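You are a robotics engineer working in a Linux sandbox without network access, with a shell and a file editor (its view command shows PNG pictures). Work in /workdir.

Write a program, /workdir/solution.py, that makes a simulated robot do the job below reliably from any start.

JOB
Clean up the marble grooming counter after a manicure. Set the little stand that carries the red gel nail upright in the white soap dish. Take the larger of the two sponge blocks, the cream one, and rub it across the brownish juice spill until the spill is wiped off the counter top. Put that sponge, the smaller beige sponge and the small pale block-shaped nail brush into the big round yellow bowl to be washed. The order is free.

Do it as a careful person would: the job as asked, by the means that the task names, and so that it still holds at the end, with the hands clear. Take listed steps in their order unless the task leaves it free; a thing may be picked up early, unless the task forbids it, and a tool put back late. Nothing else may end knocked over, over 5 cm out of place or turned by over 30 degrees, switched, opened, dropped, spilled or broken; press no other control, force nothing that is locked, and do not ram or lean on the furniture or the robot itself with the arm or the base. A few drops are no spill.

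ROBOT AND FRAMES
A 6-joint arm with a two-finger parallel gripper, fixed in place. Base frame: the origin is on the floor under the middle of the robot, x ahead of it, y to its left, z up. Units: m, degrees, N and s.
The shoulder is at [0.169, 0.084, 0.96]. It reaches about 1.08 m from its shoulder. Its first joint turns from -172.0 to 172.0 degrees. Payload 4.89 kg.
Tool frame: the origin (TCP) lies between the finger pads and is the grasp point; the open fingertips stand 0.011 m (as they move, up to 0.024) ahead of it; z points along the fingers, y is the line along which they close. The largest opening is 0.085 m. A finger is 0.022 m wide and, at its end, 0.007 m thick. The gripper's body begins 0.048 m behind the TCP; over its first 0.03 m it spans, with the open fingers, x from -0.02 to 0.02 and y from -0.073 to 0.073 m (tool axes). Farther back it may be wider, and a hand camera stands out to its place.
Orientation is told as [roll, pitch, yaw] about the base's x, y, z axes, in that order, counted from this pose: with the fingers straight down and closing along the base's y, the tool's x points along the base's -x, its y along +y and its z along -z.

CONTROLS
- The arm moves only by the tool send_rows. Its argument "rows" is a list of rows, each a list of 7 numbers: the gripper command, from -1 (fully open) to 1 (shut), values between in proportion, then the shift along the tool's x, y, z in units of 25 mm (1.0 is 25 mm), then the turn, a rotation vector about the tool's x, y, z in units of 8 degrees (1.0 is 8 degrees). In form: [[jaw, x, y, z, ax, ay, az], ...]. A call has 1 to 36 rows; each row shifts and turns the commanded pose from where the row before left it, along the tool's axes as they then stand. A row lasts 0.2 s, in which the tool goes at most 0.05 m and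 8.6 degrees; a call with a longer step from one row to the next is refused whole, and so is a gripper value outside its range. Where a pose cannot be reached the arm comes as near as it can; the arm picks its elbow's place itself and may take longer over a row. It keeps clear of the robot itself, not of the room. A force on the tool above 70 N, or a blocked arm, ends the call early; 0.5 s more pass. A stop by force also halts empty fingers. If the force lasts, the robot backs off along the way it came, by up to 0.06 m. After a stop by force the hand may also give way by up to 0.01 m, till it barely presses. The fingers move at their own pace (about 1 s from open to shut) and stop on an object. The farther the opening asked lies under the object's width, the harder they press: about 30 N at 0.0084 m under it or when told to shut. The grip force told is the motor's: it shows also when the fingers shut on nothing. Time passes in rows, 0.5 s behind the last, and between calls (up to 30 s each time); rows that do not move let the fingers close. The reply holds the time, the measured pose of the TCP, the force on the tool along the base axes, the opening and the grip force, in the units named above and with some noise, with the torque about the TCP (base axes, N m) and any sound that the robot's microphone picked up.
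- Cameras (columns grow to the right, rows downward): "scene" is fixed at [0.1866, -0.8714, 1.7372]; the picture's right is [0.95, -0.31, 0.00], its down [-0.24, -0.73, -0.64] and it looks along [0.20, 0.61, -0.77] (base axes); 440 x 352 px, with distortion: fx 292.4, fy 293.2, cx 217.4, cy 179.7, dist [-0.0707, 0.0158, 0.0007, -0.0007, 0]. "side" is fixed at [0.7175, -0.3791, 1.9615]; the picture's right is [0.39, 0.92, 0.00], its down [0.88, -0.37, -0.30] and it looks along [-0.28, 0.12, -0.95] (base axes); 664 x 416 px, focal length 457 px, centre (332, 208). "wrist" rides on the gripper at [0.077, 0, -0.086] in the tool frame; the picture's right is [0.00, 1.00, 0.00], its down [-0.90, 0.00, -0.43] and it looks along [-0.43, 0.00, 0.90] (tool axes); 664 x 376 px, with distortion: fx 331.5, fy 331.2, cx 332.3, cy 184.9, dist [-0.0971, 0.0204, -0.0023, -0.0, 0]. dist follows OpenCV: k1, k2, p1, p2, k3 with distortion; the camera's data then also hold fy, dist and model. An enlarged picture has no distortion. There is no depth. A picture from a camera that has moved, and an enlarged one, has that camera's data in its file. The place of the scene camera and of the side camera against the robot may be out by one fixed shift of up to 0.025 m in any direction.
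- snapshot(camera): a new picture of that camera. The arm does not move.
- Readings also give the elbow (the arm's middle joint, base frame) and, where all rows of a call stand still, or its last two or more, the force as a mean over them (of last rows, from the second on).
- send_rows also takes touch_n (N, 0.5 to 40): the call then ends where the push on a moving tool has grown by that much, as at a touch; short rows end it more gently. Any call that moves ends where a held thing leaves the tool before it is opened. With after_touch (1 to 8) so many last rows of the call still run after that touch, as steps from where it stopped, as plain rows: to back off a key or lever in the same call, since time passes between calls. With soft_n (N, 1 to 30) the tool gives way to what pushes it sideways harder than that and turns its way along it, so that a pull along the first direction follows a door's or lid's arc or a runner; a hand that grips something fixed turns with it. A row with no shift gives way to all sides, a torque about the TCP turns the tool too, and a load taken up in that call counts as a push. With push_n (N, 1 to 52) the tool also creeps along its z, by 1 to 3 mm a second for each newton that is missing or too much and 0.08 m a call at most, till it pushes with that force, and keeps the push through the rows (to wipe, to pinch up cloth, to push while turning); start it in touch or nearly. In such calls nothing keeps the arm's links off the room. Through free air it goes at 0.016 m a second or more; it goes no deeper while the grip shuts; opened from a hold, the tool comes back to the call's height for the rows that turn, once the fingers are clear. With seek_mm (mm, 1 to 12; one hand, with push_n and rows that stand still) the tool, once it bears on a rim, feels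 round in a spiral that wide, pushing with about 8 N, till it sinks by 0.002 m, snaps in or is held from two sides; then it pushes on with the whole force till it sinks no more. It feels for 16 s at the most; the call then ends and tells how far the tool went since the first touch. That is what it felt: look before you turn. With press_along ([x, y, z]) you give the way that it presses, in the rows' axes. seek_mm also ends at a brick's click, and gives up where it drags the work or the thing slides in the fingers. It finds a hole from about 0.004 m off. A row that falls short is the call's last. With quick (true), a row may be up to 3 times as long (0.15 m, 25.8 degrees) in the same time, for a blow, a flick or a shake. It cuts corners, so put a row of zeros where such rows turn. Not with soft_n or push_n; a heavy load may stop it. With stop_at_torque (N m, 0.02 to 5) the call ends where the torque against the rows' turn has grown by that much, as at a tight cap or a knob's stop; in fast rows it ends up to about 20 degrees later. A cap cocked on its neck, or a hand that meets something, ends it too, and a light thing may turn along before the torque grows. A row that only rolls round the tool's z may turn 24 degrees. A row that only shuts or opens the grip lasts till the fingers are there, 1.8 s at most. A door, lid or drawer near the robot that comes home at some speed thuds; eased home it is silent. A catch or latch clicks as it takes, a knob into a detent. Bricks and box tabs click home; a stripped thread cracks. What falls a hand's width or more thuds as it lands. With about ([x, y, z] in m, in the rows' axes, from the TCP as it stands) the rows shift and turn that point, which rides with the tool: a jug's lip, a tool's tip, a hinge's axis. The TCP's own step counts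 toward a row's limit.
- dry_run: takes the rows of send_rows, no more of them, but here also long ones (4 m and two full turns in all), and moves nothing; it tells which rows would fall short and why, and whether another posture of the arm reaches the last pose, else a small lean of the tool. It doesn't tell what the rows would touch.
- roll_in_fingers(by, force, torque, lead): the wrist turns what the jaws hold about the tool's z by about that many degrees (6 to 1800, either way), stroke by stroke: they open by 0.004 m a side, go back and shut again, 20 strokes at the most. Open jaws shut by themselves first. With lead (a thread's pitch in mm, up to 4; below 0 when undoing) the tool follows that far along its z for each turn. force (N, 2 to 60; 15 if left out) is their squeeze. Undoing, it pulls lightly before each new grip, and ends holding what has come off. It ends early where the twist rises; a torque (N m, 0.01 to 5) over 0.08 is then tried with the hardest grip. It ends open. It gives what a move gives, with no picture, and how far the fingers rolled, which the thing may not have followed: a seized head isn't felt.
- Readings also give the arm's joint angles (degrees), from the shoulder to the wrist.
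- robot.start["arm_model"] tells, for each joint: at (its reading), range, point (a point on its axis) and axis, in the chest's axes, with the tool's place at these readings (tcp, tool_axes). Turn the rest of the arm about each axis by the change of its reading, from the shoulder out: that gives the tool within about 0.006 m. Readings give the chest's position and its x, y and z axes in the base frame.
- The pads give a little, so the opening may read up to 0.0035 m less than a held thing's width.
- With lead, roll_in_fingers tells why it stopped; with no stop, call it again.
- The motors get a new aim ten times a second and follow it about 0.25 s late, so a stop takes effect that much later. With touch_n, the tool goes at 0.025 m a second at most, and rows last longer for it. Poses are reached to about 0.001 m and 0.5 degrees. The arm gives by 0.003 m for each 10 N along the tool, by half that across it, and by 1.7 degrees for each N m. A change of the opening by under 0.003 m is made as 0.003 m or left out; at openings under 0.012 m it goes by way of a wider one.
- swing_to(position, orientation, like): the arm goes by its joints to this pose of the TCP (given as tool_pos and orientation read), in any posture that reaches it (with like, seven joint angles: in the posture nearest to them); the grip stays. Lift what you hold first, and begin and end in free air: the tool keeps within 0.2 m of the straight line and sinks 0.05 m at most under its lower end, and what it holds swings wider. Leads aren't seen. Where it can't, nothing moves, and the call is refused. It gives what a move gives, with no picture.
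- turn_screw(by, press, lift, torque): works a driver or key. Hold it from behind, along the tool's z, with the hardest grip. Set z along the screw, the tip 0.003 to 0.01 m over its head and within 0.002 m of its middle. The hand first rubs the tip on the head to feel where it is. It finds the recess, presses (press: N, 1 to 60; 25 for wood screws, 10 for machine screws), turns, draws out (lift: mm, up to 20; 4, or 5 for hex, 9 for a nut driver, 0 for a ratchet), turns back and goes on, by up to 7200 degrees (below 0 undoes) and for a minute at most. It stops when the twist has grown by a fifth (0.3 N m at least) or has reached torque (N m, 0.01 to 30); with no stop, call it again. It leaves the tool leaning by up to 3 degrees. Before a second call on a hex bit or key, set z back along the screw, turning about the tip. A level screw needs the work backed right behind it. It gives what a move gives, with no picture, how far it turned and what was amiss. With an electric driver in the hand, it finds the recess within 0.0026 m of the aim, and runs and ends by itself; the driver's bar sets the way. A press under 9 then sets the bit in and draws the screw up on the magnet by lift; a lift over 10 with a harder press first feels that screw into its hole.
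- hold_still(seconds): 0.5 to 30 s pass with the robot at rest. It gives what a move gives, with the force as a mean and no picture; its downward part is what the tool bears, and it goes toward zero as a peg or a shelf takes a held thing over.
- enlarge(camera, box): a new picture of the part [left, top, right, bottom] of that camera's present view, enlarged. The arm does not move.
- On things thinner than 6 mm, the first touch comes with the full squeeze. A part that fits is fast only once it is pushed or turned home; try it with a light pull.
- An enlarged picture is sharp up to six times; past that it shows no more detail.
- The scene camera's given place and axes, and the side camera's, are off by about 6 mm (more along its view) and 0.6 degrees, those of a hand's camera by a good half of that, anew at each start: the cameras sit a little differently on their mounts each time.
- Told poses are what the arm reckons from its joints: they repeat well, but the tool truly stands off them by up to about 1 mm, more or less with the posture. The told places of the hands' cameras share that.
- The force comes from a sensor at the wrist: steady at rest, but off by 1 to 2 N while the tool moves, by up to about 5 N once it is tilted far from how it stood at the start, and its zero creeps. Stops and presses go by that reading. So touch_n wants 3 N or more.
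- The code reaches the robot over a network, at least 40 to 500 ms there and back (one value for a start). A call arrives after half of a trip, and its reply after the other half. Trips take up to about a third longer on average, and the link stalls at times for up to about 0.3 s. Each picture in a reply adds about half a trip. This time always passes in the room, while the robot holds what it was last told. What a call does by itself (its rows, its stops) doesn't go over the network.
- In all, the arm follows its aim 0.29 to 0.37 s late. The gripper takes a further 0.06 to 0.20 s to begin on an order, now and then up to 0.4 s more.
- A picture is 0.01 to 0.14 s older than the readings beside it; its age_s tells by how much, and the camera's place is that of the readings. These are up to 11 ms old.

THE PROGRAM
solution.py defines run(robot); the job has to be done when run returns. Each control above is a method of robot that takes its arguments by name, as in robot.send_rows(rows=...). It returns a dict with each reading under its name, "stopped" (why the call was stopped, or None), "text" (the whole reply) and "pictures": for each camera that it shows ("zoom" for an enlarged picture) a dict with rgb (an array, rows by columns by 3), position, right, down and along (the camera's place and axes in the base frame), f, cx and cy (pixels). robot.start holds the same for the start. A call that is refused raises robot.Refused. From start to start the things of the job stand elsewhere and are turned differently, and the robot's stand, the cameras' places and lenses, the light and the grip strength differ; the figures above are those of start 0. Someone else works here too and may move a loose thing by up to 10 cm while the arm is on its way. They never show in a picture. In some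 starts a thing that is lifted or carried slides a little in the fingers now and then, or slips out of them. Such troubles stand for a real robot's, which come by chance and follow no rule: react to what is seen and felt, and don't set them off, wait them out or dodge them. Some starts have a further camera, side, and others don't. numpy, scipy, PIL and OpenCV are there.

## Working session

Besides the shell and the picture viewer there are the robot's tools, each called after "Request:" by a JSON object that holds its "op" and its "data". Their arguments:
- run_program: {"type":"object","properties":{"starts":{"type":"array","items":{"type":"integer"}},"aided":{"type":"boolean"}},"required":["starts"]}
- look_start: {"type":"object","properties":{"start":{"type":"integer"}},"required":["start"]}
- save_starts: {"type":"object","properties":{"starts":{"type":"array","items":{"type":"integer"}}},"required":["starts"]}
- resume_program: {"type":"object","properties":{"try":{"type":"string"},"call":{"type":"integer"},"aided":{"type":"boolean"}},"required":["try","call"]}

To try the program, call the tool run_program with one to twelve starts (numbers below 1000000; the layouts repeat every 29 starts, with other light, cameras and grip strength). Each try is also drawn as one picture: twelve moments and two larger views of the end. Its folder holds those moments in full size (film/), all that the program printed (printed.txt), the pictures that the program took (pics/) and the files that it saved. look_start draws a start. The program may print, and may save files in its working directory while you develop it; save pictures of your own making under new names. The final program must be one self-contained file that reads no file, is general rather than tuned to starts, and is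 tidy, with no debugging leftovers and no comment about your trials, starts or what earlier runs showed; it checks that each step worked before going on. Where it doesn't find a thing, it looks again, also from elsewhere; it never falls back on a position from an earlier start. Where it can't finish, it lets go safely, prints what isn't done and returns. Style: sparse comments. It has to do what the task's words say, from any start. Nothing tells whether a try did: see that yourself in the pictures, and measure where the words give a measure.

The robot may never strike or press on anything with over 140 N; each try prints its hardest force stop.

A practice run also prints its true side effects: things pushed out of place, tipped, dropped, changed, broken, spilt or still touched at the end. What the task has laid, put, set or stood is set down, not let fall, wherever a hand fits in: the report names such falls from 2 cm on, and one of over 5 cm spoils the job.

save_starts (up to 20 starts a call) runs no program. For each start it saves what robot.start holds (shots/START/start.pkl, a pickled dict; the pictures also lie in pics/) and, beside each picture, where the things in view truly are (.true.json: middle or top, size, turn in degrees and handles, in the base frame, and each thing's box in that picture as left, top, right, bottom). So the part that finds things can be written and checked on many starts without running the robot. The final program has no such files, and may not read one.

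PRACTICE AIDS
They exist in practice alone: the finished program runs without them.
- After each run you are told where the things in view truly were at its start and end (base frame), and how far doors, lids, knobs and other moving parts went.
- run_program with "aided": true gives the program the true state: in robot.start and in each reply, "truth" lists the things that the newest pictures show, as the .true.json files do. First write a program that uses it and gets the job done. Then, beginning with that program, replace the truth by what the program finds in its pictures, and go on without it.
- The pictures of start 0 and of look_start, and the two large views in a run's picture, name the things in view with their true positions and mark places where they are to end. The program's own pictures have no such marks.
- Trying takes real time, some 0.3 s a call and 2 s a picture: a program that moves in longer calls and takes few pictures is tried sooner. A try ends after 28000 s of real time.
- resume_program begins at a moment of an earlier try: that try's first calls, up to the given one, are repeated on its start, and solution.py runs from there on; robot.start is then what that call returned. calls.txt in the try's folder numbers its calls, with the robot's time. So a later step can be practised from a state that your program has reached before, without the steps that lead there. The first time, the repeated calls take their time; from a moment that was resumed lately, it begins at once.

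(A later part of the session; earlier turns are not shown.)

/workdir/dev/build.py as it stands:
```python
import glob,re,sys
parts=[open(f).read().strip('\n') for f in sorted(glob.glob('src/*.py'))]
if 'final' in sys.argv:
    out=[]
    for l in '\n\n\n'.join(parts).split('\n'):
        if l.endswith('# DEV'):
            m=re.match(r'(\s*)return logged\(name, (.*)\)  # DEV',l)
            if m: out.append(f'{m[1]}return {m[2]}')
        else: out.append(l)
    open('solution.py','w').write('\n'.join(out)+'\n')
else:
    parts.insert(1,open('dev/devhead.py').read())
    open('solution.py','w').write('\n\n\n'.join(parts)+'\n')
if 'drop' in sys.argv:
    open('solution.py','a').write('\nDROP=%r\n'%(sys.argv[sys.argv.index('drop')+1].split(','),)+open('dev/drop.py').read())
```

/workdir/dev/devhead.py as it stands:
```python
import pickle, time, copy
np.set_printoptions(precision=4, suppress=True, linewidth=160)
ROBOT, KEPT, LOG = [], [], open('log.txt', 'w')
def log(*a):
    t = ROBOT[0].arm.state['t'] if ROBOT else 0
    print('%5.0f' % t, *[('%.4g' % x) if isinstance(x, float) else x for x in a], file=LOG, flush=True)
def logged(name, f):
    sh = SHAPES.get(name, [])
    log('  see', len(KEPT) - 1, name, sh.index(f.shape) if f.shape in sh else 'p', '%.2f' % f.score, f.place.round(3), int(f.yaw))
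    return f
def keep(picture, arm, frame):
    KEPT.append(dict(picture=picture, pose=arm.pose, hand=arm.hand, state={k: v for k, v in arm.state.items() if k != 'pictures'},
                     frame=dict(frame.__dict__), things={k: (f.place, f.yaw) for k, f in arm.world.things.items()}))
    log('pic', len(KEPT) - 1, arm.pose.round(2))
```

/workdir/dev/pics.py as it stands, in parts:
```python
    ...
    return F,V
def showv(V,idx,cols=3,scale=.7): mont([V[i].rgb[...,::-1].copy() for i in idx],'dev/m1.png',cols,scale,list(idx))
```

```bash
cd /workdir && sed -n 12,110p runs/026_start51/log.txt | cut -c1-130
```

```text
   31   see 9 bowl 0 0.96 [ 0.509 -0.13   0.   ] 0
   31   see 9 flosser 0 0.76 [ 0.068 -0.304  0.   ] 0
   31   see 9 lamp 0 0.85 [ 0.277 -0.313  0.   ] 0
   31   see 9 heater 0 0.89 [ 0.607 -0.358  0.   ] 0
   31   see 9 teal stand 0 0.75 [ 0.277 -0.094  0.   ] 104
   45 pic 10 [   0.11   -0.13    0.17 -185.2   -15.1     0.  ]
   49 pic 11 [   0.07   -0.13    0.17 -245.2     0.1    -0.1 ]
   53 pic 12 [   0.07   -0.13    0.17 -125.2     0.2     0.  ]
   57 pic 13 [  0.07  -0.13   0.17 -25.3    0.    -0.5 ]
   57 frame 45.2 [ 0.3305 -0.3425  0.8399] [ 0.0021  0.0005  0.0015  0.0015 -0.001   0.0006] 15
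   57   see 13 bowl 0 0.96 [ 0.509 -0.13   0.   ] 0
   57   see 13 flosser 0 0.74 [ 0.068 -0.305  0.   ] 0
   57   see 13 lamp 0 0.85 [ 0.277 -0.313  0.   ] 0
   57   see 13 heater 0 0.89 [ 0.607 -0.358  0.   ] 0
   57   see 13 teal stand 0 0.74 [ 0.278 -0.094  0.   ] 104
   57   see 13 dish p 0.73 [-0.173 -0.083  0.   ] 93
   57   see 13 large sponge 0 0.83 [-0.093 -0.421  0.   ] -5
   57   see 13 small sponge 0 0.86 [ 0.158 -0.124  0.   ] 19
   57   see 13 stand 0 0.00 [-0.4   -0.289  0.   ] -15
   57   see 13 brush 0 0.84 [ 0.11  -0.055  0.   ] 20
   57   see 13 spill p 1.00 [-0.012 -0.121  0.   ] 0
   93 pic 14 [  0.62  -0.37   0.22  74.9   30.   -19.7 ]
   93   see 14 stand 0 -1.00 [0. 0. 0.] 0
  102 pic 15 [-0.38 -0.05  0.23 15.2  29.6   0.  ]
  102   see 15 stand 1 0.47 [-0.344 -0.21   0.   ] 246
  106 pic 16 [-0.33 -0.2   0.17 14.9   0.    0.3 ]
  106   see 16 stand 0 0.00 [-0.2   -0.295  0.   ] 19
  112 pic 17 [ -0.34  -0.2    0.17 -85.3   -0.4   -0.2 ]
  112   see 17 stand 0 0.00 [-0.433 -0.239  0.   ] -15
  112   see 17 stand 0 0.39 [-0.348 -0.198  0.   ] 123
  120 pic 18 [ -0.36  -0.18   0.14 -45.2  -15.     0.2 ]
  120   see 18 stand 0 0.10 [-0.313 -0.237  0.   ] 146
  120   see 18 stand 0 0.37 [-0.287 -0.27   0.   ] 27
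  128 pic 19 [ -0.31  -0.27   0.14  -5.1  -14.8   -0.1 ]
  128   see 19 stand 0 0.00 [-0.377 -0.3    0.   ] -15
  128   see 19 stand 0 -0.00 [-0.377 -0.3    0.   ] -15
  142 pic 20 [  0.3   -0.38   0.24  -4.9   -0.5  -19.9 ]
  142   see 20 stand 0 -1.00 [0. 0. 0.] 0
  144 pic 21 [  0.45  -0.24   0.24  14.9  -14.9    0.  ]
  144   see 21 stand 0 0.75 [ 0.496 -0.239  0.   ] 110
  148 pic 22 [ 0.51 -0.24  0.15 14.8   0.2   0.1 ]
  148   see 22 stand 0 0.81 [ 0.496 -0.239  0.   ] 106
  152 pic 23 [  0.49  -0.26   0.14  75.   -15.     0.  ]
  152   see 23 stand 0 0.81 [ 0.496 -0.239  0.   ] 108
  157 pic 24 [ 0.16 -0.06  0.14 75.2   0.1  20.1 ]
  157   see 24 brush 0 0.89 [ 0.109 -0.054  0.   ] 20
  160 pic 25 [ 0.11 -0.05  0.15 34.9  -0.1   0.  ]
  160   see 25 brush 0 0.88 [ 0.11  -0.054  0.   ] 20
  160 grasp brush [   0.1095   -0.0545    0.0249 -160.        0.        0.    ] w 0.024 0.046 room 0.02376 0
  170 pic 26 [   0.11   -0.05    0.1  -160.2     0.     -0.1 ]
  170   see 26 brush 0 0.92 [ 0.109 -0.055  0.   ] 20
  170 moved? brush [-0.0002 -0.0007  0.    ] 0
  175 stop stopped in row 16: the force on the tool changed by as much as was asked; the commanded pose now lies on the row's line
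  175 down True [-0.0001 -0.0007 -0.0033  0.4     0.1     0.3   ] rise -0.000221
  178 grip 0 17.5
  180 MISHAP brush the grip missed [   0.1088   -0.0544    0.0251 -160.1       0.       -0.2   ] 0.0455 0
  184 pic 27 [   0.1    -0.06    0.15 -160.1     0.      0.  ]
  184   see 27 brush 0 0.85 [ 0.192 -0.048  0.   ] 19
  186 pic 28 [   0.2    -0.1     0.14 -160.     -0.4   -19.9 ]
  186   see 28 brush 0 0.88 [ 0.192 -0.048  0.   ] 19
  186 grasp brush [   0.1922   -0.0483    0.0249 -161.        0.        0.    ] w 0.024 0.046 room 0.02371 0
  191 pic 29 [   0.19   -0.05    0.1  -161.      0.2    -0.2 ]
  191   see 29 brush 0 0.91 [ 0.192 -0.048  0.   ] 19
  191 moved? brush [-0.0007 -0.0002  0.    ] 0
  197 stop stopped in row 17: the force on the tool changed by as much as was asked; the commanded pose now lies on the row's line
  197 down True [ 0.0004 -0.0018 -0.003   0.     -0.2     0.2   ] rise -4.212e-05
  199 grip 0.0241 20.9
  202   way [0.19, -0.05, 0.09, -161.0, 0.1, -0.2] [0.19, -0.17, 0.1, -161.0, 0.1, -0.2] [0.37, -0.17, 0.17, -160.0, 0.2, 6.46] [0
  209 pic 30 [   0.54   -0.14    0.14 -160.2     0.1     6.6 ]
  209   see 30 bowl 0 0.87 [ 0.511 -0.129  0.   ] 0
  209 moved? bowl [0.002 0.001 0.   ] 0
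  218 stop stopped in row 36: the force on the tool changed by as much as was asked; the commanded pose now lies on the row's line
  218 set brush bowl True [   0.5431   -0.1376    0.0297 -160.        0.2       6.4556] [-0.0001  0.0008  0.0003 -0.2    -0.1     
  223 pic 31 [   0.54   -0.14    0.16 -160.2    -0.2    -0.2 ]
  223   see 31 brush p 0.87 [ 0.544 -0.138  0.004] 20
  228 pic 32 [  0.55  -0.14   0.15 -60.2   -0.1   -0.1 ]
  228   see 32 brush p 0.89 [ 0.544 -0.138  0.004] 19
  233 pic 33 [  0.16  -0.13   0.16 -60.2    0.1    0.2 ]
  233   see 33 small sponge 0 0.95 [ 0.157 -0.124  0.   ] 20
  238 pic 34 [ 0.16 -0.12  0.16 39.8  -0.1  -0.1 ]
  238   see 34 small sponge 0 0.93 [ 0.157 -0.124  0.   ] 20
  238 grasp small sponge [   0.1572   -0.1238    0.0328 -160.        0.        0.    ] w 0.02583 0.063 room 0.03 0
  248 pic 35 [   0.16   -0.12    0.1  -160.      0.      0.1 ]
  248   see 35 small sponge 0 0.95 [ 0.158 -0.124  0.   ] 20
  248 moved? small sponge [ 0.0006 -0.0004  0.    ] 0
  254 down False [-0.      0.0003 -0.0002  0.1     0.      0.1   ] rise 0
  257 grip 0.0259 3.8
  259   way [0.16, -0.12, 0.1, -159.9, 0.0, 0.2] [0.25, -0.17, 0.1, -159.9, 0.0, 0.2] [0.44, -0.17, 0.17, -160.0, -0.1, -1.66] [0.
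  265 pic 36 [   0.53   -0.11    0.15 -160.4     0.1    -1.6 ]
  265   see 36 bowl 0 0.85 [ 0.51  -0.129  0.   ] 0
  265 moved? bowl [0.001 0.001 0.   ] 0
  275 stop stopped in row 5: the force on the tool changed by as much as was asked; the commanded pose now lies on the row's line,
  275 set small sponge bowl True [   0.5326   -0.1064    0.0376 -160.       -0.1      -1.6583] [-0.001   0.0011 -0.0019  0.1     0
  280 pic 37 [   0.53   -0.11    0.16 -159.9    -0.3    -0.2 ]
  280   see 37 small sponge p 0.89 [ 0.538 -0.101  0.017] 20
  285 pic 38 [   0.5    -0.07    0.17 -139.9     0.2    20.  ]
  285   see 38 small sponge p 0.71 [ 0.537 -0.102  0.017] 22
  293 pic 39 [   0.49   -0.24    0.15 -199.9     0.1     0.1 ]
  293   see 39 stand 0 0.83 [ 0.496 -0.239  0.   ] 112
```

```bash
cd /workdir; python dev/build.py; grep -c DEV solution.py
```

```text
22
```

Request:
{"op": "run_program", "data": {"starts": [607,601,603,605,606,608,581,582,583,584]}}

```text
start 607: the program ran to its end; ended at 381 s after 209 calls; force stops 0; side effects: none; picture: runs/027_start607/film.png
truly, at the start (base frame, m): gel nail stand middle [0.766, -0.136, 0.856], turned -85.0 degrees; soap dish top [0.304, -0.488, 0.845], turned -45.0 degrees; face sponge middle [0.601, -0.672, 0.855]; spinbowl top [0.82, -0.042, 0.844], turned -45.0 degrees; makeup sponge middle [0.566, -0.283, 0.854]; nail brush middle [0.662, -0.048, 0.846], turned 100.0 degrees; flosser wand middle [0.612, -0.498, 1.056], turned -135.0 degrees; flosser dial middle [0.63, -0.474, 0.89], turned to 0.0 degrees (shut 0.0, open 180.0); gel nail stand middle [0.629, -0.177, 0.856], turned -123.0 degrees; flosser hose middle [0.589, -0.576, 0.918]; nail lamp button middle [0.785, -0.332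, 0.932], slid to -0.0 (shut 0.0, open 0.003); water flosser middle [0.679, -0.523, 0.929], turned -135.0 degrees; soap dish middle [0.304, -0.488, 0.863], turned -45.0 degrees
truly, at the end (base frame, m): gel nail stand middle [0.3, -0.492, 0.86], turned -42.0 degrees; soap dish top [0.304, -0.488, 0.845], turned -45.0 degrees; face sponge middle [0.826, -0.025, 0.859]; spinbowl top [0.821, -0.044, 0.844], turned -45.0 degrees; makeup sponge middle [0.831, -0.09, 0.858]; nail brush middle [0.78, -0.055, 0.85], turned 104.0 degrees; soap dish middle [0.304, -0.488, 0.863], turned -45.0 degrees; hair dryer middle [0.325, -0.656, 0.882], turned 175.0 degrees; hair dryer switch middle [0.281, -0.69, 0.882], turned to -0.0 degrees (shut 0.0, open 50.0); flosser hose middle [0.589, -0.576, 0.918]; flosser wand middle [0.612, -0.498, 1.056], turned -135.0 degrees; flosser dial middle [0.63, -0.474, 0.89], turned to 0.0 degrees (shut 0.0, open 180.0); hairbrush middle [0.114, -0.651, 0.86], turned -130.0 degrees; water flosser middle [0.679, -0.523, 0.929], turned -135.0 degrees; creams drawer middle [0.306, -0.64, 0.65], slid to 0.0 (shut 0.0, open 0.343); demister switch middle [0.661, -0.703, 1.125], turned to -0.0 degrees (shut 0.0, open 50.0)
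truly, parts that move: flosser dial turns from 0 (shut) to 180 (open) degrees: 0 at the start, 0 to 0 on the way, 0 at the end; nail lamp button slides from 0 (shut) to 3 (open) mm: -0 at the start, -0 to -0 on the way, -0 at the end; demister switch turns from 0 (shut) to 50 (open) degrees: -0 at the start, -0 to -0 on the way, -0 at the end; hair dryer switch turns from 0 (shut) to 50 (open) degrees: -0 at the start, -0 to -0 on the way, -0 at the end; third brown hair serum pump slides from 0 (shut) to 13 (open) mm: -0 at the start, -0 to -0 on the way, -0 at the end; towel warmer dial turns from 0 (shut) to 180 (open) degrees: 0 at the start, 0 to 0 on the way, 0 at the end; roller heater lid turns from 0 (shut) to 105 (open) degrees: -0 at the start, -0 to -0 on the way, -0 at the end; roller heater switch turns from 0 (shut) to 50 (open) degrees: -0 at the start, -0 to -0 on the way, -0 at the end
All done.

start 601: the program ran to its end; ended at 375 s after 206 calls; force stops 0; side effects: none; picture: runs/027_start601/film.png
truly, at the start (base frame, m): gel nail stand middle [0.507, -0.043, 0.856], turned 73.0 degrees; soap dish top [0.092, -0.488, 0.845], turned -45.0 degrees; face sponge middle [0.389, -0.672, 0.855]; spinbowl top [0.608, -0.042, 0.844], turned -45.0 degrees; makeup sponge middle [0.354, -0.283, 0.854]; nail brush middle [0.393, -0.435, 0.846], turned 117.0 degrees; flosser wand middle [0.4, -0.498, 1.056], turned -135.0 degrees; demister switch middle [0.449, -0.703, 1.125], turned to -0.0 degrees (shut 0.0, open 50.0); nail lamp button middle [0.573, -0.332, 0.932], slid to -0.0 (shut 0.0, open 0.003); water flosser middle [0.467, -0.523, 0.929], turned -135.0 degrees; flosser dial middle [0.418, -0.474, 0.89], turned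 to 0.0 degrees (shut 0.0, open 180.0); flosser hose middle [0.377, -0.576, 0.918]; nail lamp plug middle [0.678, -0.508, 0.97], turned -135.0 degrees; nail lamp middle [0.587, -0.304, 0.884], turned -135.0 degrees; water flosser plug middle [0.501, -0.684, 0.97], turned -135.0 degrees; gel nail stand middle [0.417, -0.177, 0.856], turned -123.0 degrees
truly, at the end (base frame, m): gel nail stand middle [0.09, -0.488, 0.86], turned 105.0 degrees; soap dish top [0.092, -0.488, 0.845], turned -45.0 degrees; face sponge middle [0.617, -0.076, 0.859]; spinbowl top [0.608, -0.042, 0.844], turned -45.0 degrees; makeup sponge middle [0.579, -0.01, 0.858]; nail brush middle [0.625, -0.004, 0.85], turned 105.0 degrees; soap dish middle [0.092, -0.488, 0.863], turned -45.0 degrees; hair dryer middle [0.113, -0.656, 0.882], turned 175.0 degrees; hair dryer switch middle [0.069, -0.69, 0.882], turned to -0.0 degrees (shut 0.0, open 50.0); hairbrush middle [-0.098, -0.651, 0.86], turned -130.0 degrees; flosser hose middle [0.377, -0.576, 0.918]; flosser wand middle [0.4, -0.498, 1.056], turned -135.0 degrees; flosser dial middle [0.418, -0.474, 0.89], turned to 0.0 degrees (shut 0.0, open 180.0); creams drawer middle [0.094, -0.64, 0.65], slid to 0.0 (shut 0.0, open 0.343); water flosser middle [0.467, -0.523, 0.929], turned -135.0 degrees; hair dryer cord middle [0.104, -0.878, 0.855]
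truly, parts that move: demister switch turns from 0 (shut) to 50 (open) degrees: -0 at the start, -0 to -0 on the way, -0 at the end; nail lamp button slides from 0 (shut) to 3 (open) mm: -0 at the start, -0 to -0 on the way, -0 at the end; flosser dial turns from 0 (shut) to 180 (open) degrees: 0 at the start, 0 to 0 on the way, 0 at the end; hair dryer switch turns from 0 (shut) to 50 (open) degrees: -0 at the start, -0 to -0 on the way, -0 at the end; roller heater switch turns from 0 (shut) to 50 (open) degrees: -0 at the start, -0 to -0 on the way, -0 at the end; roller heater lid turns from 0 (shut) to 105 (open) degrees: -0 at the start, -0 to -0 on the way, -0 at the end; towel warmer dial turns from 0 (shut) to 180 (open) degrees: 0 at the start, 0 to 0 on the way, 0 at the end; towel warmer door turns from 0 (shut) to 105 (open) degrees: 0 at the start, 0 to 0 on the way, 0 at the end
All done.

start 603: the program ran to its end; ended at 428 s after 211 calls; force stops 0; side effects: none; picture: runs/027_start603/film.png
truly, at the start (base frame, m): gel nail stand middle [0.584, -0.294, 0.856], turned -106.0 degrees; soap dish top [0.269, -0.453, 0.845], turned -45.0 degrees; face sponge middle [0.566, -0.636, 0.855]; spinbowl top [0.785, -0.007, 0.844], turned -45.0 degrees; makeup sponge middle [0.53, -0.248, 0.854]; nail brush middle [0.569, -0.429, 0.846], turned -138.0 degrees; flosser wand middle [0.576, -0.463, 1.056], turned -135.0 degrees; soap dish middle [0.269, -0.453, 0.863], turned -45.0 degrees; flosser hose middle [0.554, -0.541, 0.918]; flosser dial middle [0.594, -0.439, 0.89], turned to 0.0 degrees (shut 0.0, open 180.0)
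truly, at the end (base frame, m): gel nail stand middle [0.268, -0.455, 0.86], turned -102.0 degrees; soap dish top [0.269, -0.453, 0.845], turned -45.0 degrees; face sponge middle [0.777, -0.029, 0.859]; spinbowl top [0.786, -0.006, 0.844], turned -45.0 degrees; makeup sponge middle [0.816, 0.025, 0.858]; nail brush middle [0.756, 0.022, 0.85], turned -137.0 degrees; soap dish middle [0.269, -0.453, 0.863], turned -45.0 degrees; hair dryer middle [0.289, -0.621, 0.882], turned 175.0 degrees; hairbrush middle [0.079, -0.616, 0.86], turned -130.0 degrees; flosser hose middle [0.554, -0.541, 0.918]; flosser wand middle [0.576, -0.463, 1.056], turned -135.0 degrees; flosser dial middle [0.594, -0.439, 0.89], turned to 0.0 degrees (shut 0.0, open 180.0); creams drawer middle [0.27, -0.605, 0.65], slid to 0.0 (shut 0.0, open 0.343); water flosser middle [0.643, -0.488, 0.929], turned -135.0 degrees; hair dryer cord middle [0.28, -0.843, 0.855]; demister switch middle [0.626, -0.668, 1.125], turned to -0.0 degrees (shut 0.0, open 50.0)
truly, parts that move: flosser dial turns from 0 (shut) to 180 (open) degrees: 0 at the start, 0 to 0 on the way, 0 at the end; demister switch turns from 0 (shut) to 50 (open) degrees: -0 at the start, -0 to -0 on the way, -0 at the end; nail lamp button slides from 0 (shut) to 3 (open) mm: -0 at the start, -0 to -0 on the way, -0 at the end; hair dryer switch turns from 0 (shut) to 50 (open) degrees: -0 at the start, -0 to -0 on the way, -0 at the end; roller heater lid turns from 0 (shut) to 105 (open) degrees: -0 at the start, -0 to -0 on the way, -0 at the end; roller heater switch turns from 0 (shut) to 50 (open) degrees: -0 at the start, -0 to -0 on the way, -0 at the end; wax warmer lid turns from 0 (shut) to 105 (open) degrees: -0 at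 the start, -0 to -0 on the way, -0 at the end; wax warmer dial turns from 0 (shut) to 180 (open) degrees: 0 at the start, 0 to 0 on the way, 0 at the end
brush: the grip missed
All done.

start 605: the program ran to its end; ended at 391 s after 219 calls; force stops 0; side effects: none; picture: runs/027_start605/film.png
truly, at the start (base frame, m): gel nail stand middle [0.803, -0.128, 0.856], turned 132.0 degrees; soap dish top [0.234, -0.488, 0.845], turned -45.0 degrees; face sponge middle [0.531, -0.672, 0.855]; spinbowl top [0.75, -0.042, 0.844], turned -45.0 degrees; makeup sponge middle [0.495, -0.283, 0.854]; nail brush middle [0.528, -0.442, 0.846], turned 133.0 degrees; flosser wand middle [0.541, -0.498, 1.056], turned -135.0 degrees; demister switch middle [0.591, -0.703, 1.125], turned to -0.0 degrees (shut 0.0, open 50.0); flosser hose middle [0.519, -0.576, 0.918]; flosser dial middle [0.559, -0.474, 0.89], turned to 0.0 degrees (shut 0.0, open 180.0)
truly, at the end (base frame, m): gel nail stand middle [0.231, -0.489, 0.86], turned 77.0 degrees; soap dish top [0.234, -0.488, 0.845], turned -45.0 degrees; face sponge middle [0.767, -0.063, 0.859]; spinbowl top [0.75, -0.042, 0.844], turned -45.0 degrees; makeup sponge middle [0.708, -0.028, 0.858]; nail brush middle [0.741, -0.002, 0.85], turned 133.0 degrees; soap dish middle [0.234, -0.488, 0.863], turned -45.0 degrees; hair dryer middle [0.254, -0.656, 0.882], turned 175.0 degrees; flosser hose middle [0.519, -0.576, 0.918]; flosser wand middle [0.541, -0.498, 1.056], turned -135.0 degrees; flosser dial middle [0.559, -0.474, 0.89], turned to 0.0 degrees (shut 0.0, open 180.0); hairbrush middle [0.044, -0.651, 0.86], turned -130.0 degrees; water flosser middle [0.608, -0.523, 0.929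], turned -135.0 degrees; demister switch middle [0.591, -0.703, 1.125], turned to -0.0 degrees (shut 0.0, open 50.0); water flosser plug middle [0.642, -0.684, 0.97], turned -135.0 degrees; water flosser cord middle [0.635, -0.648, 0.869]
truly, parts that move: demister switch turns from 0 (shut) to 50 (open) degrees: -0 at the start, -0 to -0 on the way, -0 at the end; flosser dial turns from 0 (shut) to 180 (open) degrees: 0 at the start, 0 to 0 on the way, 0 at the end; nail lamp button slides from 0 (shut) to 3 (open) mm: -0 at the start, -0 to -0 on the way, -0 at the end; hair dryer switch turns from 0 (shut) to 50 (open) degrees: -0 at the start, -0 to -0 on the way, -0 at the end; roller heater switch turns from 0 (shut) to 50 (open) degrees: -0 at the start, -0 to -0 on the way, -0 at the end; towel warmer dial turns from 0 (shut) to 180 (open) degrees: 0 at the start, 0 to 0 on the way, 0 at the end; roller heater lid turns from 0 (shut) to 105 (open) degrees: -0 at the start, -0 to -0 on the way, -0 at the end; wax warmer dial turns from 0 (shut) to 180 (open) degrees: 0 at the start, 0 to 0 on the way, 0 at the end
All done.

start 606: the program ran to its end; ended at 374 s after 196 calls; force stops 0; side effects: none; picture: runs/027_start606/film.png
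truly, at the start (base frame, m): gel nail stand middle [0.765, 0.036, 0.856], turned 51.0 degrees; soap dish top [0.34, -0.452, 0.845], turned -45.0 degrees; face sponge middle [0.637, -0.636, 0.855]; spinbowl top [0.856, -0.007, 0.844], turned -45.0 degrees; makeup sponge middle [0.601, -0.247, 0.854]; nail brush middle [0.513, -0.272, 0.846], turned -171.0 degrees; gel nail stand middle [0.665, -0.141, 0.856], turned -123.0 degrees
truly, at the end (base frame, m): gel nail stand middle [0.338, -0.453, 0.86], turned -120.0 degrees; soap dish top [0.34, -0.452, 0.845], turned -45.0 degrees; face sponge middle [0.862, -0.032, 0.859]; spinbowl top [0.856, -0.007, 0.844], turned -45.0 degrees; makeup sponge middle [0.875, 0.036, 0.858]; nail brush middle [0.823, 0.01, 0.85], turned -174.0 degrees; soap dish middle [0.34, -0.452, 0.863], turned -45.0 degrees; hair dryer middle [0.36, -0.621, 0.882], turned 175.0 degrees; hair dryer switch middle [0.316, -0.655, 0.882], turned to -0.0 degrees (shut 0.0, open 50.0); flosser hose middle [0.625, -0.54, 0.918]; flosser wand middle [0.647, -0.463, 1.056], turned -135.0 degrees; flosser dial middle [0.665, -0.439, 0.89], turned to 0.0 degrees (shut 0.0, open 180.0); hairbrush middle [0.15, -0.616, 0.86], turned -130.0 degrees; water flosser middle [0.714, -0.488, 0.929], turned -135.0 degrees; water flosser plug middle [0.748, -0.649, 0.97], turned -135.0 degrees; water flosser cord middle [0.741, -0.613, 0.869]
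truly, parts that move: demister switch turns from 0 (shut) to 50 (open) degrees: -0 at the start, -0 to -0 on the way, -0 at the end; hair dryer switch turns from 0 (shut) to 50 (open) degrees: -0 at the start, -0 to -0 on the way, -0 at the end; flosser dial turns from 0 (shut) to 180 (open) degrees: 0 at the start, 0 to 0 on the way, 0 at the end; third brown hair serum pump slides from 0 (shut) to 13 (open) mm: -0 at the start, -0 to -0 on the way, -0 at the end; nail lamp button slides from 0 (shut) to 3 (open) mm: -0 at the start, -0 to -0 on the way, -0 at the end; roller heater lid turns from 0 (shut) to 105 (open) degrees: -0 at the start, -0 to -0 on the way, -0 at the end; roller heater switch turns from 0 (shut) to 50 (open) degrees: -0 at the start, -0 to -0 on the way, -0 at the end; towel warmer dial turns from 0 (shut) to 180 (open) degrees: 0 at the start, 0 to 0 on the way, 0 at the end
All done.

start 608: the program ran to its end; ended at 452 s after 214 calls; force stops 0; side effects: none; picture: runs/027_start608/film.png
truly, at the start (base frame, m): gel nail stand middle [0.825, -0.176, 0.856], turned -1.0 degrees; soap dish top [0.198, -0.594, 0.845], turned -45.0 degrees; face sponge middle [0.495, -0.778, 0.855]; spinbowl top [0.711, -0.139, 0.844], turned -36.0 degrees; makeup sponge middle [0.46, -0.389, 0.854]; nail brush middle [0.749, -0.286, 0.846], turned 140.0 degrees; flosser wand middle [0.506, -0.604, 1.056], turned -135.0 degrees; flosser dial middle [0.524, -0.58, 0.89], turned to 0.0 degrees (shut 0.0, open 180.0); soap dish middle [0.198, -0.594, 0.863], turned -45.0 degrees; flosser hose middle [0.483, -0.682, 0.918]; water flosser middle [0.573, -0.629, 0.929], turned -135.0 degrees; gel nail stand middle [0.523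, -0.283, 0.856], turned -123.0 degrees; demister switch middle [0.555, -0.809, 1.125], turned to -0.0 degrees (shut 0.0, open 50.0); nail lamp button middle [0.679, -0.438, 0.932], slid to -0.0 (shut 0.0, open 0.003)
truly, at the end (base frame, m): gel nail stand middle [0.197, -0.595, 0.86], turned 5.0 degrees; soap dish top [0.198, -0.594, 0.845], turned -45.0 degrees; face sponge middle [0.687, -0.153, 0.859]; spinbowl top [0.711, -0.139, 0.844], turned -36.0 degrees; makeup sponge middle [0.754, -0.148, 0.858]; nail brush middle [0.719, -0.101, 0.85], turned 165.0 degrees; soap dish middle [0.198, -0.594, 0.863], turned -45.0 degrees; hair dryer middle [0.219, -0.762, 0.882], turned 175.0 degrees; hair dryer switch middle [0.175, -0.796, 0.882], turned to -0.0 degrees (shut 0.0, open 50.0); flosser hose middle [0.481, -0.668, 0.919]; flosser wand middle [0.506, -0.604, 1.056], turned -135.0 degrees; flosser dial middle [0.524, -0.58, 0.89], turned to 0.0 degrees (shut 0.0, open 180.0); hairbrush middle [0.008, -0.757, 0.86], turned -130.0 degrees; water flosser middle [0.573, -0.629, 0.929], turned -135.0 degrees; demister switch middle [0.555, -0.809, 1.125], turned to -0.0 degrees (shut 0.0, open 50.0); hair dryer cord middle [0.21, -0.984, 0.855]
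truly, parts that move: flosser dial turns from 0 (shut) to 180 (open) degrees: 0 at the start, 0 to 0 on the way, 0 at the end; demister switch turns from 0 (shut) to 50 (open) degrees: -0 at the start, -0 to -0 on the way, -0 at the end; nail lamp button slides from 0 (shut) to 3 (open) mm: -0 at the start, -0 to -0 on the way, -0 at the end; hair dryer switch turns from 0 (shut) to 50 (open) degrees: -0 at the start, -0 to -0 on the way, -0 at the end; roller heater switch turns from 0 (shut) to 50 (open) degrees: -0 at the start, -0 to -0 on the way, -0 at the end; roller heater lid turns from 0 (shut) to 105 (open) degrees: -0 at the start, -0 to -0 on the way, -0 at the end; towel warmer dial turns from 0 (shut) to 180 (open) degrees: 0 at the start, 0 to 0 on the way, 0 at the end; towel warmer door turns from 0 (shut) to 105 (open) degrees: 0 at the start, 0 to 0 on the way, 0 at the end
All done.

start 581: the program ran to its end; ended at 383 s after 195 calls; force stops 0; side effects: none; picture: runs/027_start581/film.png
truly, at the start (base frame, m): gel nail stand middle [0.623, -0.353, 0.856], turned -52.0 degrees; soap dish top [0.304, -0.488, 0.845], turned -45.0 degrees; face sponge middle [0.601, -0.672, 0.855]; spinbowl top [0.82, -0.042, 0.844], turned -45.0 degrees; makeup sponge middle [0.566, -0.283, 0.854]; nail brush middle [0.501, -0.227, 0.846], turned 41.0 degrees; flosser wand middle [0.612, -0.499, 1.056], turned -135.0 degrees; gel nail stand middle [0.629, -0.177, 0.856], turned -123.0 degrees; flosser dial middle [0.63, -0.474, 0.89], turned to 0.0 degrees (shut 0.0, open 180.0); nail lamp button middle [0.785, -0.332, 0.932], slid to -0.0 (shut 0.0, open 0.003)
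truly, at the end (base frame, m): gel nail stand middle [0.302, -0.487, 0.86], turned -60.0 degrees; soap dish top [0.304, -0.488, 0.845], turned -45.0 degrees; face sponge middle [0.804, -0.026, 0.859]; spinbowl top [0.82, -0.042, 0.844], turned -45.0 degrees; makeup sponge middle [0.869, -0.048, 0.858]; nail brush middle [0.821, -0.081, 0.85], turned 55.0 degrees; soap dish middle [0.304, -0.488, 0.863], turned -45.0 degrees; hair dryer middle [0.325, -0.656, 0.882], turned 175.0 degrees; hair dryer switch middle [0.28, -0.69, 0.882], turned to -0.0 degrees (shut 0.0, open 50.0); flosser hose middle [0.589, -0.576, 0.918]; hairbrush middle [0.114, -0.651, 0.86], turned -130.0 degrees; flosser wand middle [0.612, -0.499, 1.056], turned -135.0 degrees; flosser dial middle [0.63, -0.474, 0.89], turned to 0.0 degrees (shut 0.0, open 180.0); creams drawer middle [0.306, -0.64, 0.65], slid to 0.0 (shut 0.0, open 0.343); water flosser middle [0.679, -0.523, 0.929], turned -135.0 degrees; hair dryer cord middle [0.315, -0.878, 0.855]
truly, parts that move: flosser dial turns from 0 (shut) to 180 (open) degrees: 0 at the start, 0 to 0 on the way, 0 at the end; nail lamp button slides from 0 (shut) to 3 (open) mm: -0 at the start, -0 to -0 on the way, -0 at the end; demister switch turns from 0 (shut) to 50 (open) degrees: -0 at the start, -0 to -0 on the way, -0 at the end; hair dryer switch turns from 0 (shut) to 50 (open) degrees: -0 at the start, -0 to -0 on the way, -0 at the end; roller heater lid turns from 0 (shut) to 105 (open) degrees: -0 at the start, -0 to -0 on the way, -0 at the end; roller heater switch turns from 0 (shut) to 50 (open) degrees: -0 at the start, -0 to -0 on the way, -0 at the end; wax warmer dial turns from 0 (shut) to 180 (open) degrees: 0 at the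 start, 0 to 0 on the way, 0 at the end; wax warmer lid turns from 0 (shut) to 105 (open) degrees: -0 at the start, -0 to -0 on the way, -0 at the end
All done.

start 582: the program ran to its end; ended at 507 s after 226 calls; force stops 0; side effects: none; picture: runs/027_start582/film.png
truly, at the start (base frame, m): gel nail stand middle [0.77, -0.016, 0.856], turned 28.0 degrees; soap dish top [0.269, -0.594, 0.845], turned -45.0 degrees; face sponge middle [0.566, -0.778, 0.855]; spinbowl top [0.785, -0.148, 0.844], turned -45.0 degrees; makeup sponge middle [0.53, -0.389, 0.854]; nail brush middle [0.584, -0.48, 0.846], turned -165.0 degrees; soap dish middle [0.269, -0.594, 0.863], turned -45.0 degrees
truly, at the end (base frame, m): gel nail stand middle [0.27, -0.596, 0.86], turned 33.0 degrees; soap dish top [0.269, -0.594, 0.845], turned -45.0 degrees; face sponge middle [0.808, -0.138, 0.859]; spinbowl top [0.785, -0.148, 0.844], turned -45.0 degrees; makeup sponge middle [0.741, -0.142, 0.858]; nail brush middle [0.76, -0.178, 0.85], turned -164.0 degrees; soap dish middle [0.269, -0.594, 0.863], turned -45.0 degrees; hair dryer switch middle [0.245, -0.796, 0.882], turned to -0.0 degrees (shut 0.0, open 50.0); hair dryer middle [0.29, -0.762, 0.882], turned 175.0 degrees; hairbrush middle [0.079, -0.757, 0.86], turned -130.0 degrees; flosser hose middle [0.554, -0.682, 0.918]; creams drawer middle [0.271, -0.746, 0.65], slid to 0.0 (shut 0.0, open 0.343); flosser wand middle [0.577, -0.604, 1.056], turned -135.0 degrees; flosser dial middle [0.595, -0.58, 0.89], turned to 0.0 degrees (shut 0.0, open 180.0); hair dryer cord middle [0.28, -0.984, 0.855]; water flosser middle [0.644, -0.629, 0.929], turned -135.0 degrees
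truly, parts that move: flosser dial turns from 0 (shut) to 180 (open) degrees: 0 at the start, 0 to 0 on the way, 0 at the end; demister switch turns from 0 (shut) to 50 (open) degrees: -0 at the start, -0 to -0 on the way, -0 at the end; nail lamp button slides from 0 (shut) to 3 (open) mm: -0 at the start, -0 to -0 on the way, -0 at the end; hair dryer switch turns from 0 (shut) to 50 (open) degrees: -0 at the start, -0 to -0 on the way, -0 at the end; roller heater switch turns from 0 (shut) to 50 (open) degrees: -0 at the start, -0 to -0 on the way, -0 at the end; roller heater lid turns from 0 (shut) to 105 (open) degrees: -0 at the start, -0 to -0 on the way, -0 at the end; towel warmer dial turns from 0 (shut) to 180 (open) degrees: 0 at the start, 0 to 0 on the way, 0 at the end; towel warmer door turns from 0 (shut) to 105 (open) degrees: 0 at the start, 0 to 0 on the way, 0 at the end
All done.

start 583: the program ran to its end; ended at 460 s after 198 calls; force stops 0; side effects: none; picture: runs/027_start583/film.png
truly, at the start (base frame, m): gel nail stand middle [0.783, 0.057, 0.856], turned 88.0 degrees; soap dish top [0.339, -0.453, 0.845], turned -45.0 degrees; face sponge middle [0.636, -0.636, 0.855]; spinbowl top [0.856, -0.007, 0.844], turned -45.0 degrees; makeup sponge middle [0.601, -0.248, 0.854]; nail brush middle [0.598, -0.342, 0.846], turned 96.0 degrees; flosser wand middle [0.647, -0.463, 1.056], turned -135.0 degrees; soap dish middle [0.339, -0.453, 0.863], turned -45.0 degrees
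truly, at the end (base frame, m): gel nail stand middle [0.339, -0.452, 0.86], turned 45.0 degrees; soap dish top [0.339, -0.453, 0.845], turned -45.0 degrees; face sponge middle [0.83, -0.012, 0.859]; spinbowl top [0.856, -0.007, 0.844], turned -45.0 degrees; makeup sponge middle [0.897, -0.028, 0.858]; nail brush middle [0.875, 0.025, 0.85], turned 95.0 degrees; soap dish middle [0.339, -0.453, 0.863], turned -45.0 degrees; hair dryer switch middle [0.316, -0.655, 0.882], turned to -0.0 degrees (shut 0.0, open 50.0); hair dryer middle [0.36, -0.621, 0.882], turned 175.0 degrees; hairbrush middle [0.149, -0.616, 0.86], turned -130.0 degrees; flosser hose middle [0.625, -0.541, 0.918]; creams drawer middle [0.341, -0.605, 0.65], slid to 0.0 (shut 0.0, open 0.343); flosser wand middle [0.647, -0.463, 1.056], turned -135.0 degrees; flosser dial middle [0.665, -0.439, 0.89], turned to 0.0 degrees (shut 0.0, open 180.0); hair dryer cord middle [0.351, -0.843, 0.855]; water flosser middle [0.714, -0.488, 0.929], turned -135.0 degrees
truly, parts that move: hair dryer switch turns from 0 (shut) to 50 (open) degrees: -0 at the start, -0 to -0 on the way, -0 at the end; demister switch turns from 0 (shut) to 50 (open) degrees: -0 at the start, -0 to -0 on the way, -0 at the end; flosser dial turns from 0 (shut) to 180 (open) degrees: 0 at the start, 0 to 0 on the way, 0 at the end; nail lamp button slides from 0 (shut) to 3 (open) mm: -0 at the start, -0 to -0 on the way, -0 at the end; roller heater switch turns from 0 (shut) to 50 (open) degrees: -0 at the start, -0 to -0 on the way, -0 at the end; roller heater lid turns from 0 (shut) to 105 (open) degrees: -0 at the start, -0 to -0 on the way, -0 at the end; curlers drawer slides from 0 (shut) to 343 (open) mm: 0 at the start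, 0 to 0 on the way, 0 at the end; creams drawer slides from 0 (shut) to 343 (open) mm: 0 at the start, 0 to 0 on the way, 0 at the end
All done.

start 584: the program ran to its end; ended at 440 s after 211 calls; force stops 0; side effects: none; picture: runs/027_start584/film.png
truly, at the start (base frame, m): gel nail stand middle [0.65, -0.004, 0.856], turned 175.0 degrees; soap dish top [0.234, -0.488, 0.845], turned -45.0 degrees; face sponge middle [0.531, -0.672, 0.855]; spinbowl top [0.754, -0.044, 0.844], turned -45.0 degrees; makeup sponge middle [0.495, -0.283, 0.854]; nail brush middle [0.395, -0.274, 0.846], turned 151.0 degrees; flosser wand middle [0.541, -0.498, 1.056], turned -135.0 degrees; gel nail stand middle [0.559, -0.177, 0.856], turned -123.0 degrees
truly, at the end (base frame, m): gel nail stand middle [0.232, -0.488, 0.86], turned -163.0 degrees; soap dish top [0.234, -0.488, 0.845], turned -45.0 degrees; face sponge middle [0.73, -0.046, 0.859]; spinbowl top [0.754, -0.044, 0.844], turned -45.0 degrees; makeup sponge middle [0.796, -0.024, 0.858]; nail brush middle [0.787, -0.068, 0.85], turned -175.0 degrees; soap dish middle [0.234, -0.488, 0.863], turned -45.0 degrees; hair dryer switch middle [0.21, -0.69, 0.882], turned to -0.0 degrees (shut 0.0, open 50.0); hair dryer middle [0.254, -0.656, 0.882], turned 175.0 degrees; hairbrush middle [0.044, -0.651, 0.86], turned -130.0 degrees; flosser hose middle [0.519, -0.576, 0.918]; creams drawer middle [0.235, -0.64, 0.65], slid to 0.0 (shut 0.0, open 0.343); flosser wand middle [0.541, -0.498, 1.056], turned -135.0 degrees; flosser dial middle [0.559, -0.474, 0.89], turned to 0.0 degrees (shut 0.0, open 180.0); hair dryer cord middle [0.245, -0.878, 0.855]; water flosser middle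 [0.608, -0.523, 0.929], turned -135.0 degrees
truly, parts that move: demister switch turns from 0 (shut) to 50 (open) degrees: -0 at the start, -0 to -0 on the way, -0 at the end; flosser dial turns from 0 (shut) to 180 (open) degrees: 0 at the start, 0 to 0 on the way, 0 at the end; hair dryer switch turns from 0 (shut) to 50 (open) degrees: -0 at the start, -0 to -0 on the way, -0 at the end; nail lamp button slides from 0 (shut) to 3 (open) mm: -0 at the start, -0 to -0 on the way, -0 at the end; roller heater switch turns from 0 (shut) to 50 (open) degrees: -0 at the start, -0 to -0 on the way, -0 at the end; roller heater lid turns from 0 (shut) to 105 (open) degrees: -0 at the start, -0 to -0 on the way, -0 at the end; wax warmer dial turns from 0 (shut) to 180 (open) degrees: 0 at the start, 0 to 0 on the way, 0 at the end; wax warmer lid turns from 0 (shut) to 105 (open) degrees: -0 at the start, -0 to -0 on the way, -0 at the end
brush: the grip missed
All done.
```

```bash
cd /workdir; grep -E "frame|way|MISHAP|grip |grasp|set |down|stop|wipe|left" runs/027_start608/log.txt | cut -c1-300 | tail -32; ls runs/027_start608/film runs/027_start608/pics | head -40
```

```text
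  150 stop stopped in row 17: the force on the tool changed by as much as was asked; the commanded pose now lies on the row's line, as far along as the tool got
  150 down True [ 0.0003 -0.0001 -0.004  -0.1    -0.3    -0.1   ] rise -0.001072
  154 grip 0.0499 36.1
  156   way [0.33, -0.26, 0.09, 4.8, -4.8, 0.3] [0.33, -0.26, 0.14, 30.0, -4.8, 0.0] [0.39, -0.18, 0.17, 30.0, -4.8, 0.0] [0.44, -0.1, 0.14, 30.0, -4.8, 0.0]
  173 stop stopped in row 2: the force on the tool changed by as much as was asked; the commanded pose now lies on the row's line, as far along as the tool got
  173 set brush bowl True [ 0.4437 -0.1047  0.0262 30.     -4.8     0.    ] [-0.0013 -0.0002  0.0013 -0.2    -0.2    -0.2   ] [-0.1, 0.1, -0.2]
  194 grasp small sponge [   0.0577   -0.1228    0.0328 -160.        0.        0.    ] w 0.02583 0.063 room 0.03 0
  208 down False [-0.0003 -0.0001 -0.0004  0.1    -0.4     0.3   ] rise 0
  210 grip 0.0244 4.7
  213   way [0.06, -0.12, 0.1, -160.4, 0.2, 0.0] [0.06, -0.17, 0.1, -160.4, 0.2, 0.0] [0.33, -0.17, 0.17, -110.0, -0.4, 9.83] [0.42, -0.15, 0.15, -110.0, -0.4, 9.83]
  230 stop stopped in row 5: the force on the tool changed by as much as was asked; the commanded pose now lies on the row's line, as far along as the tool got
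  230 set small sponge bowl True [   0.4245   -0.1528    0.0386 -110.       -0.4       9.8319] [ 0.     -0.0002 -0.0035 -0.      0.2     0.0681] [0.0, -0.7, 2.1]
  252 grasp stand [  0.4673  -0.232    0.0372 -48.      15.       0.    ] w 0.0132 0.048 room 0.01129 1.07
  252 grasp stand [  0.4673  -0.232    0.0372 -48.      15.       0.    ] w 0.0132 0.048 room 0.01129 1.07
  272 down False [-0.0003 -0.0007  0.0008 -0.1     0.3     0.2   ] rise 0
  274 grip 0.0256 37.2
  276   way [0.48, -0.24, 0.1, -47.6, 15.2, 0.2] [0.53, -0.24, 0.11, -55.63, 9.7, 15.98] [0.48, -0.24, 0.22, -47.6, 0.0, 0.0] [-0.08, -0.17, 0.1, -47.6, 0.0, 0.0] [-0.14, -0.18, 0.15, -42.67, 3.51, -3.15] [-0.26, -0.09, 0.15, -42.0, 15.3, 0.0] [-0.27, -0.08, 0.11, -42.0, 15.3, 0.0]
  296 stop stopped in row 23: the force on the tool changed by as much as was asked; the commanded pose now lies on the row's line, as far along as the tool got
  296 set stand dish True [ -0.2716  -0.085    0.0432 -42.      15.3      0.    ] [-0.0002  0.0007  0.0007 -0.1    -0.2    -0.1   ] [0.6, 1.3, 0.8]
  328 grasp large sponge [-0.1923 -0.4224  0.0317 -5.      0.      0.    ] w 0.03843 0.083 room 0.01157 0.17
  350 down False [-0.0004  0.0003  0.0013  0.2     0.2     0.1   ] rise 0
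  352 grip 0.0376 6.4
  354   way [-0.19, -0.42, 0.1, -5.3, -0.1, 0.4] [-0.14, -0.17, 0.07, -5.3, 0.3, -0.1]
  362 stop stopped in row 15: the force on the tool changed by as much as was asked; the commanded pose now lies on the row's line, as far along as the tool got
  362 wipe True [-0.1388 -0.1698  0.0349 -5.3     0.3    -0.1   ] [-0.0001 -0.0003  0.0033  0.     -0.1    -0.1   ] 9
  382   way [-0.1, -0.17, 0.08, -5.2, 0.4, 0.7] [0.01, -0.18, 0.13, -25.2, 30.0, 0.0]
  385 left 0 0 unseen 1242
  385   way [0.01, -0.18, 0.13, -25.4, 29.9, -0.4] [-0.08, -0.16, 0.18, -45.4, 0.0, 0.0]
  388 left 0 0 unseen 0
  388   way [-0.08, -0.16, 0.18, -45.5, -0.1, 0.3] [0.04, -0.17, 0.1, -45.5, -0.1, 0.3] [0.16, -0.17, 0.1, -110.0, 0.3, -9.03] [0.27, -0.17, 0.17, -110.0, 0.3, -9.03] [0.39, -0.12, 0.15, -110.0, 0.3, -9.03]
  407 stop stopped in row 3: the force on the tool changed by as much as was asked; the commanded pose now lies on the row's line, as far along as the tool got
  407 set large sponge bowl True [   0.3895   -0.1181    0.0421 -110.        0.3      -9.0334] [ 0.001  -0.001  -0.0007  0.1     0.2     0.2334] [0.3, 0.4, 2.5]
runs/027_start608/film:
00_0s.png
01_19s.png
02_51s.png
03_100s.png
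04_122s.png
05_146s.png
06_183s.png
07_219s.png
08_258s.png
09_302s.png
10_382s.png
11_452s.png

runs/027_start608/pics:
000_scene.json
000_scene.png
000_side.json
000_side.png
000_wrist.json
000_wrist.png
003_wrist.json
003_wrist.png
007_wrist.json
007_wrist.png
011_wrist.json
011_wrist.png
014_wrist.json
014_wrist.png
018_wrist.json
018_wrist.png
021_wrist.json
021_wrist.png
025_wrist.json
025_wrist.png
028_wrist.json
028_wrist.png
032_wrist.json
032_wrist.png
035_wrist.json
```

```bash
cd /workdir && cat > dev/ends.py <<'E'
import sys,glob,cv2,numpy as np
rows=[]
for d in sorted(glob.glob(f'runs/{sys.argv[1]}_start*')):
    fs=sorted(glob.glob(d+'/film/*.png'))
    fs=[f for f in fs if 'wrist' not in f]
    ims=[]
    for f in (fs[0],fs[-1]):
        im=cv2.imread(f); h,w=im.shape[:2]
        ims.append(cv2.resize(im[int(.2*h):int(.85*h),:int(.9*w)],(400,230),interpolation=cv2.INTER_CUBIC))
    im=np.hstack(ims); cv2.putText(im,d.split('start')[1],(5,20),0,.7,(0,0,255),2); rows.append(im)
if len(rows)%2: rows.append(0*rows[0])
cv2.imwrite('dev/m1.png',np.vstack([np.hstack(rows[i:i+2]) for i in range(0,len(rows),2)]))
E
python dev/ends.py 027
```

```text
(no output)
```

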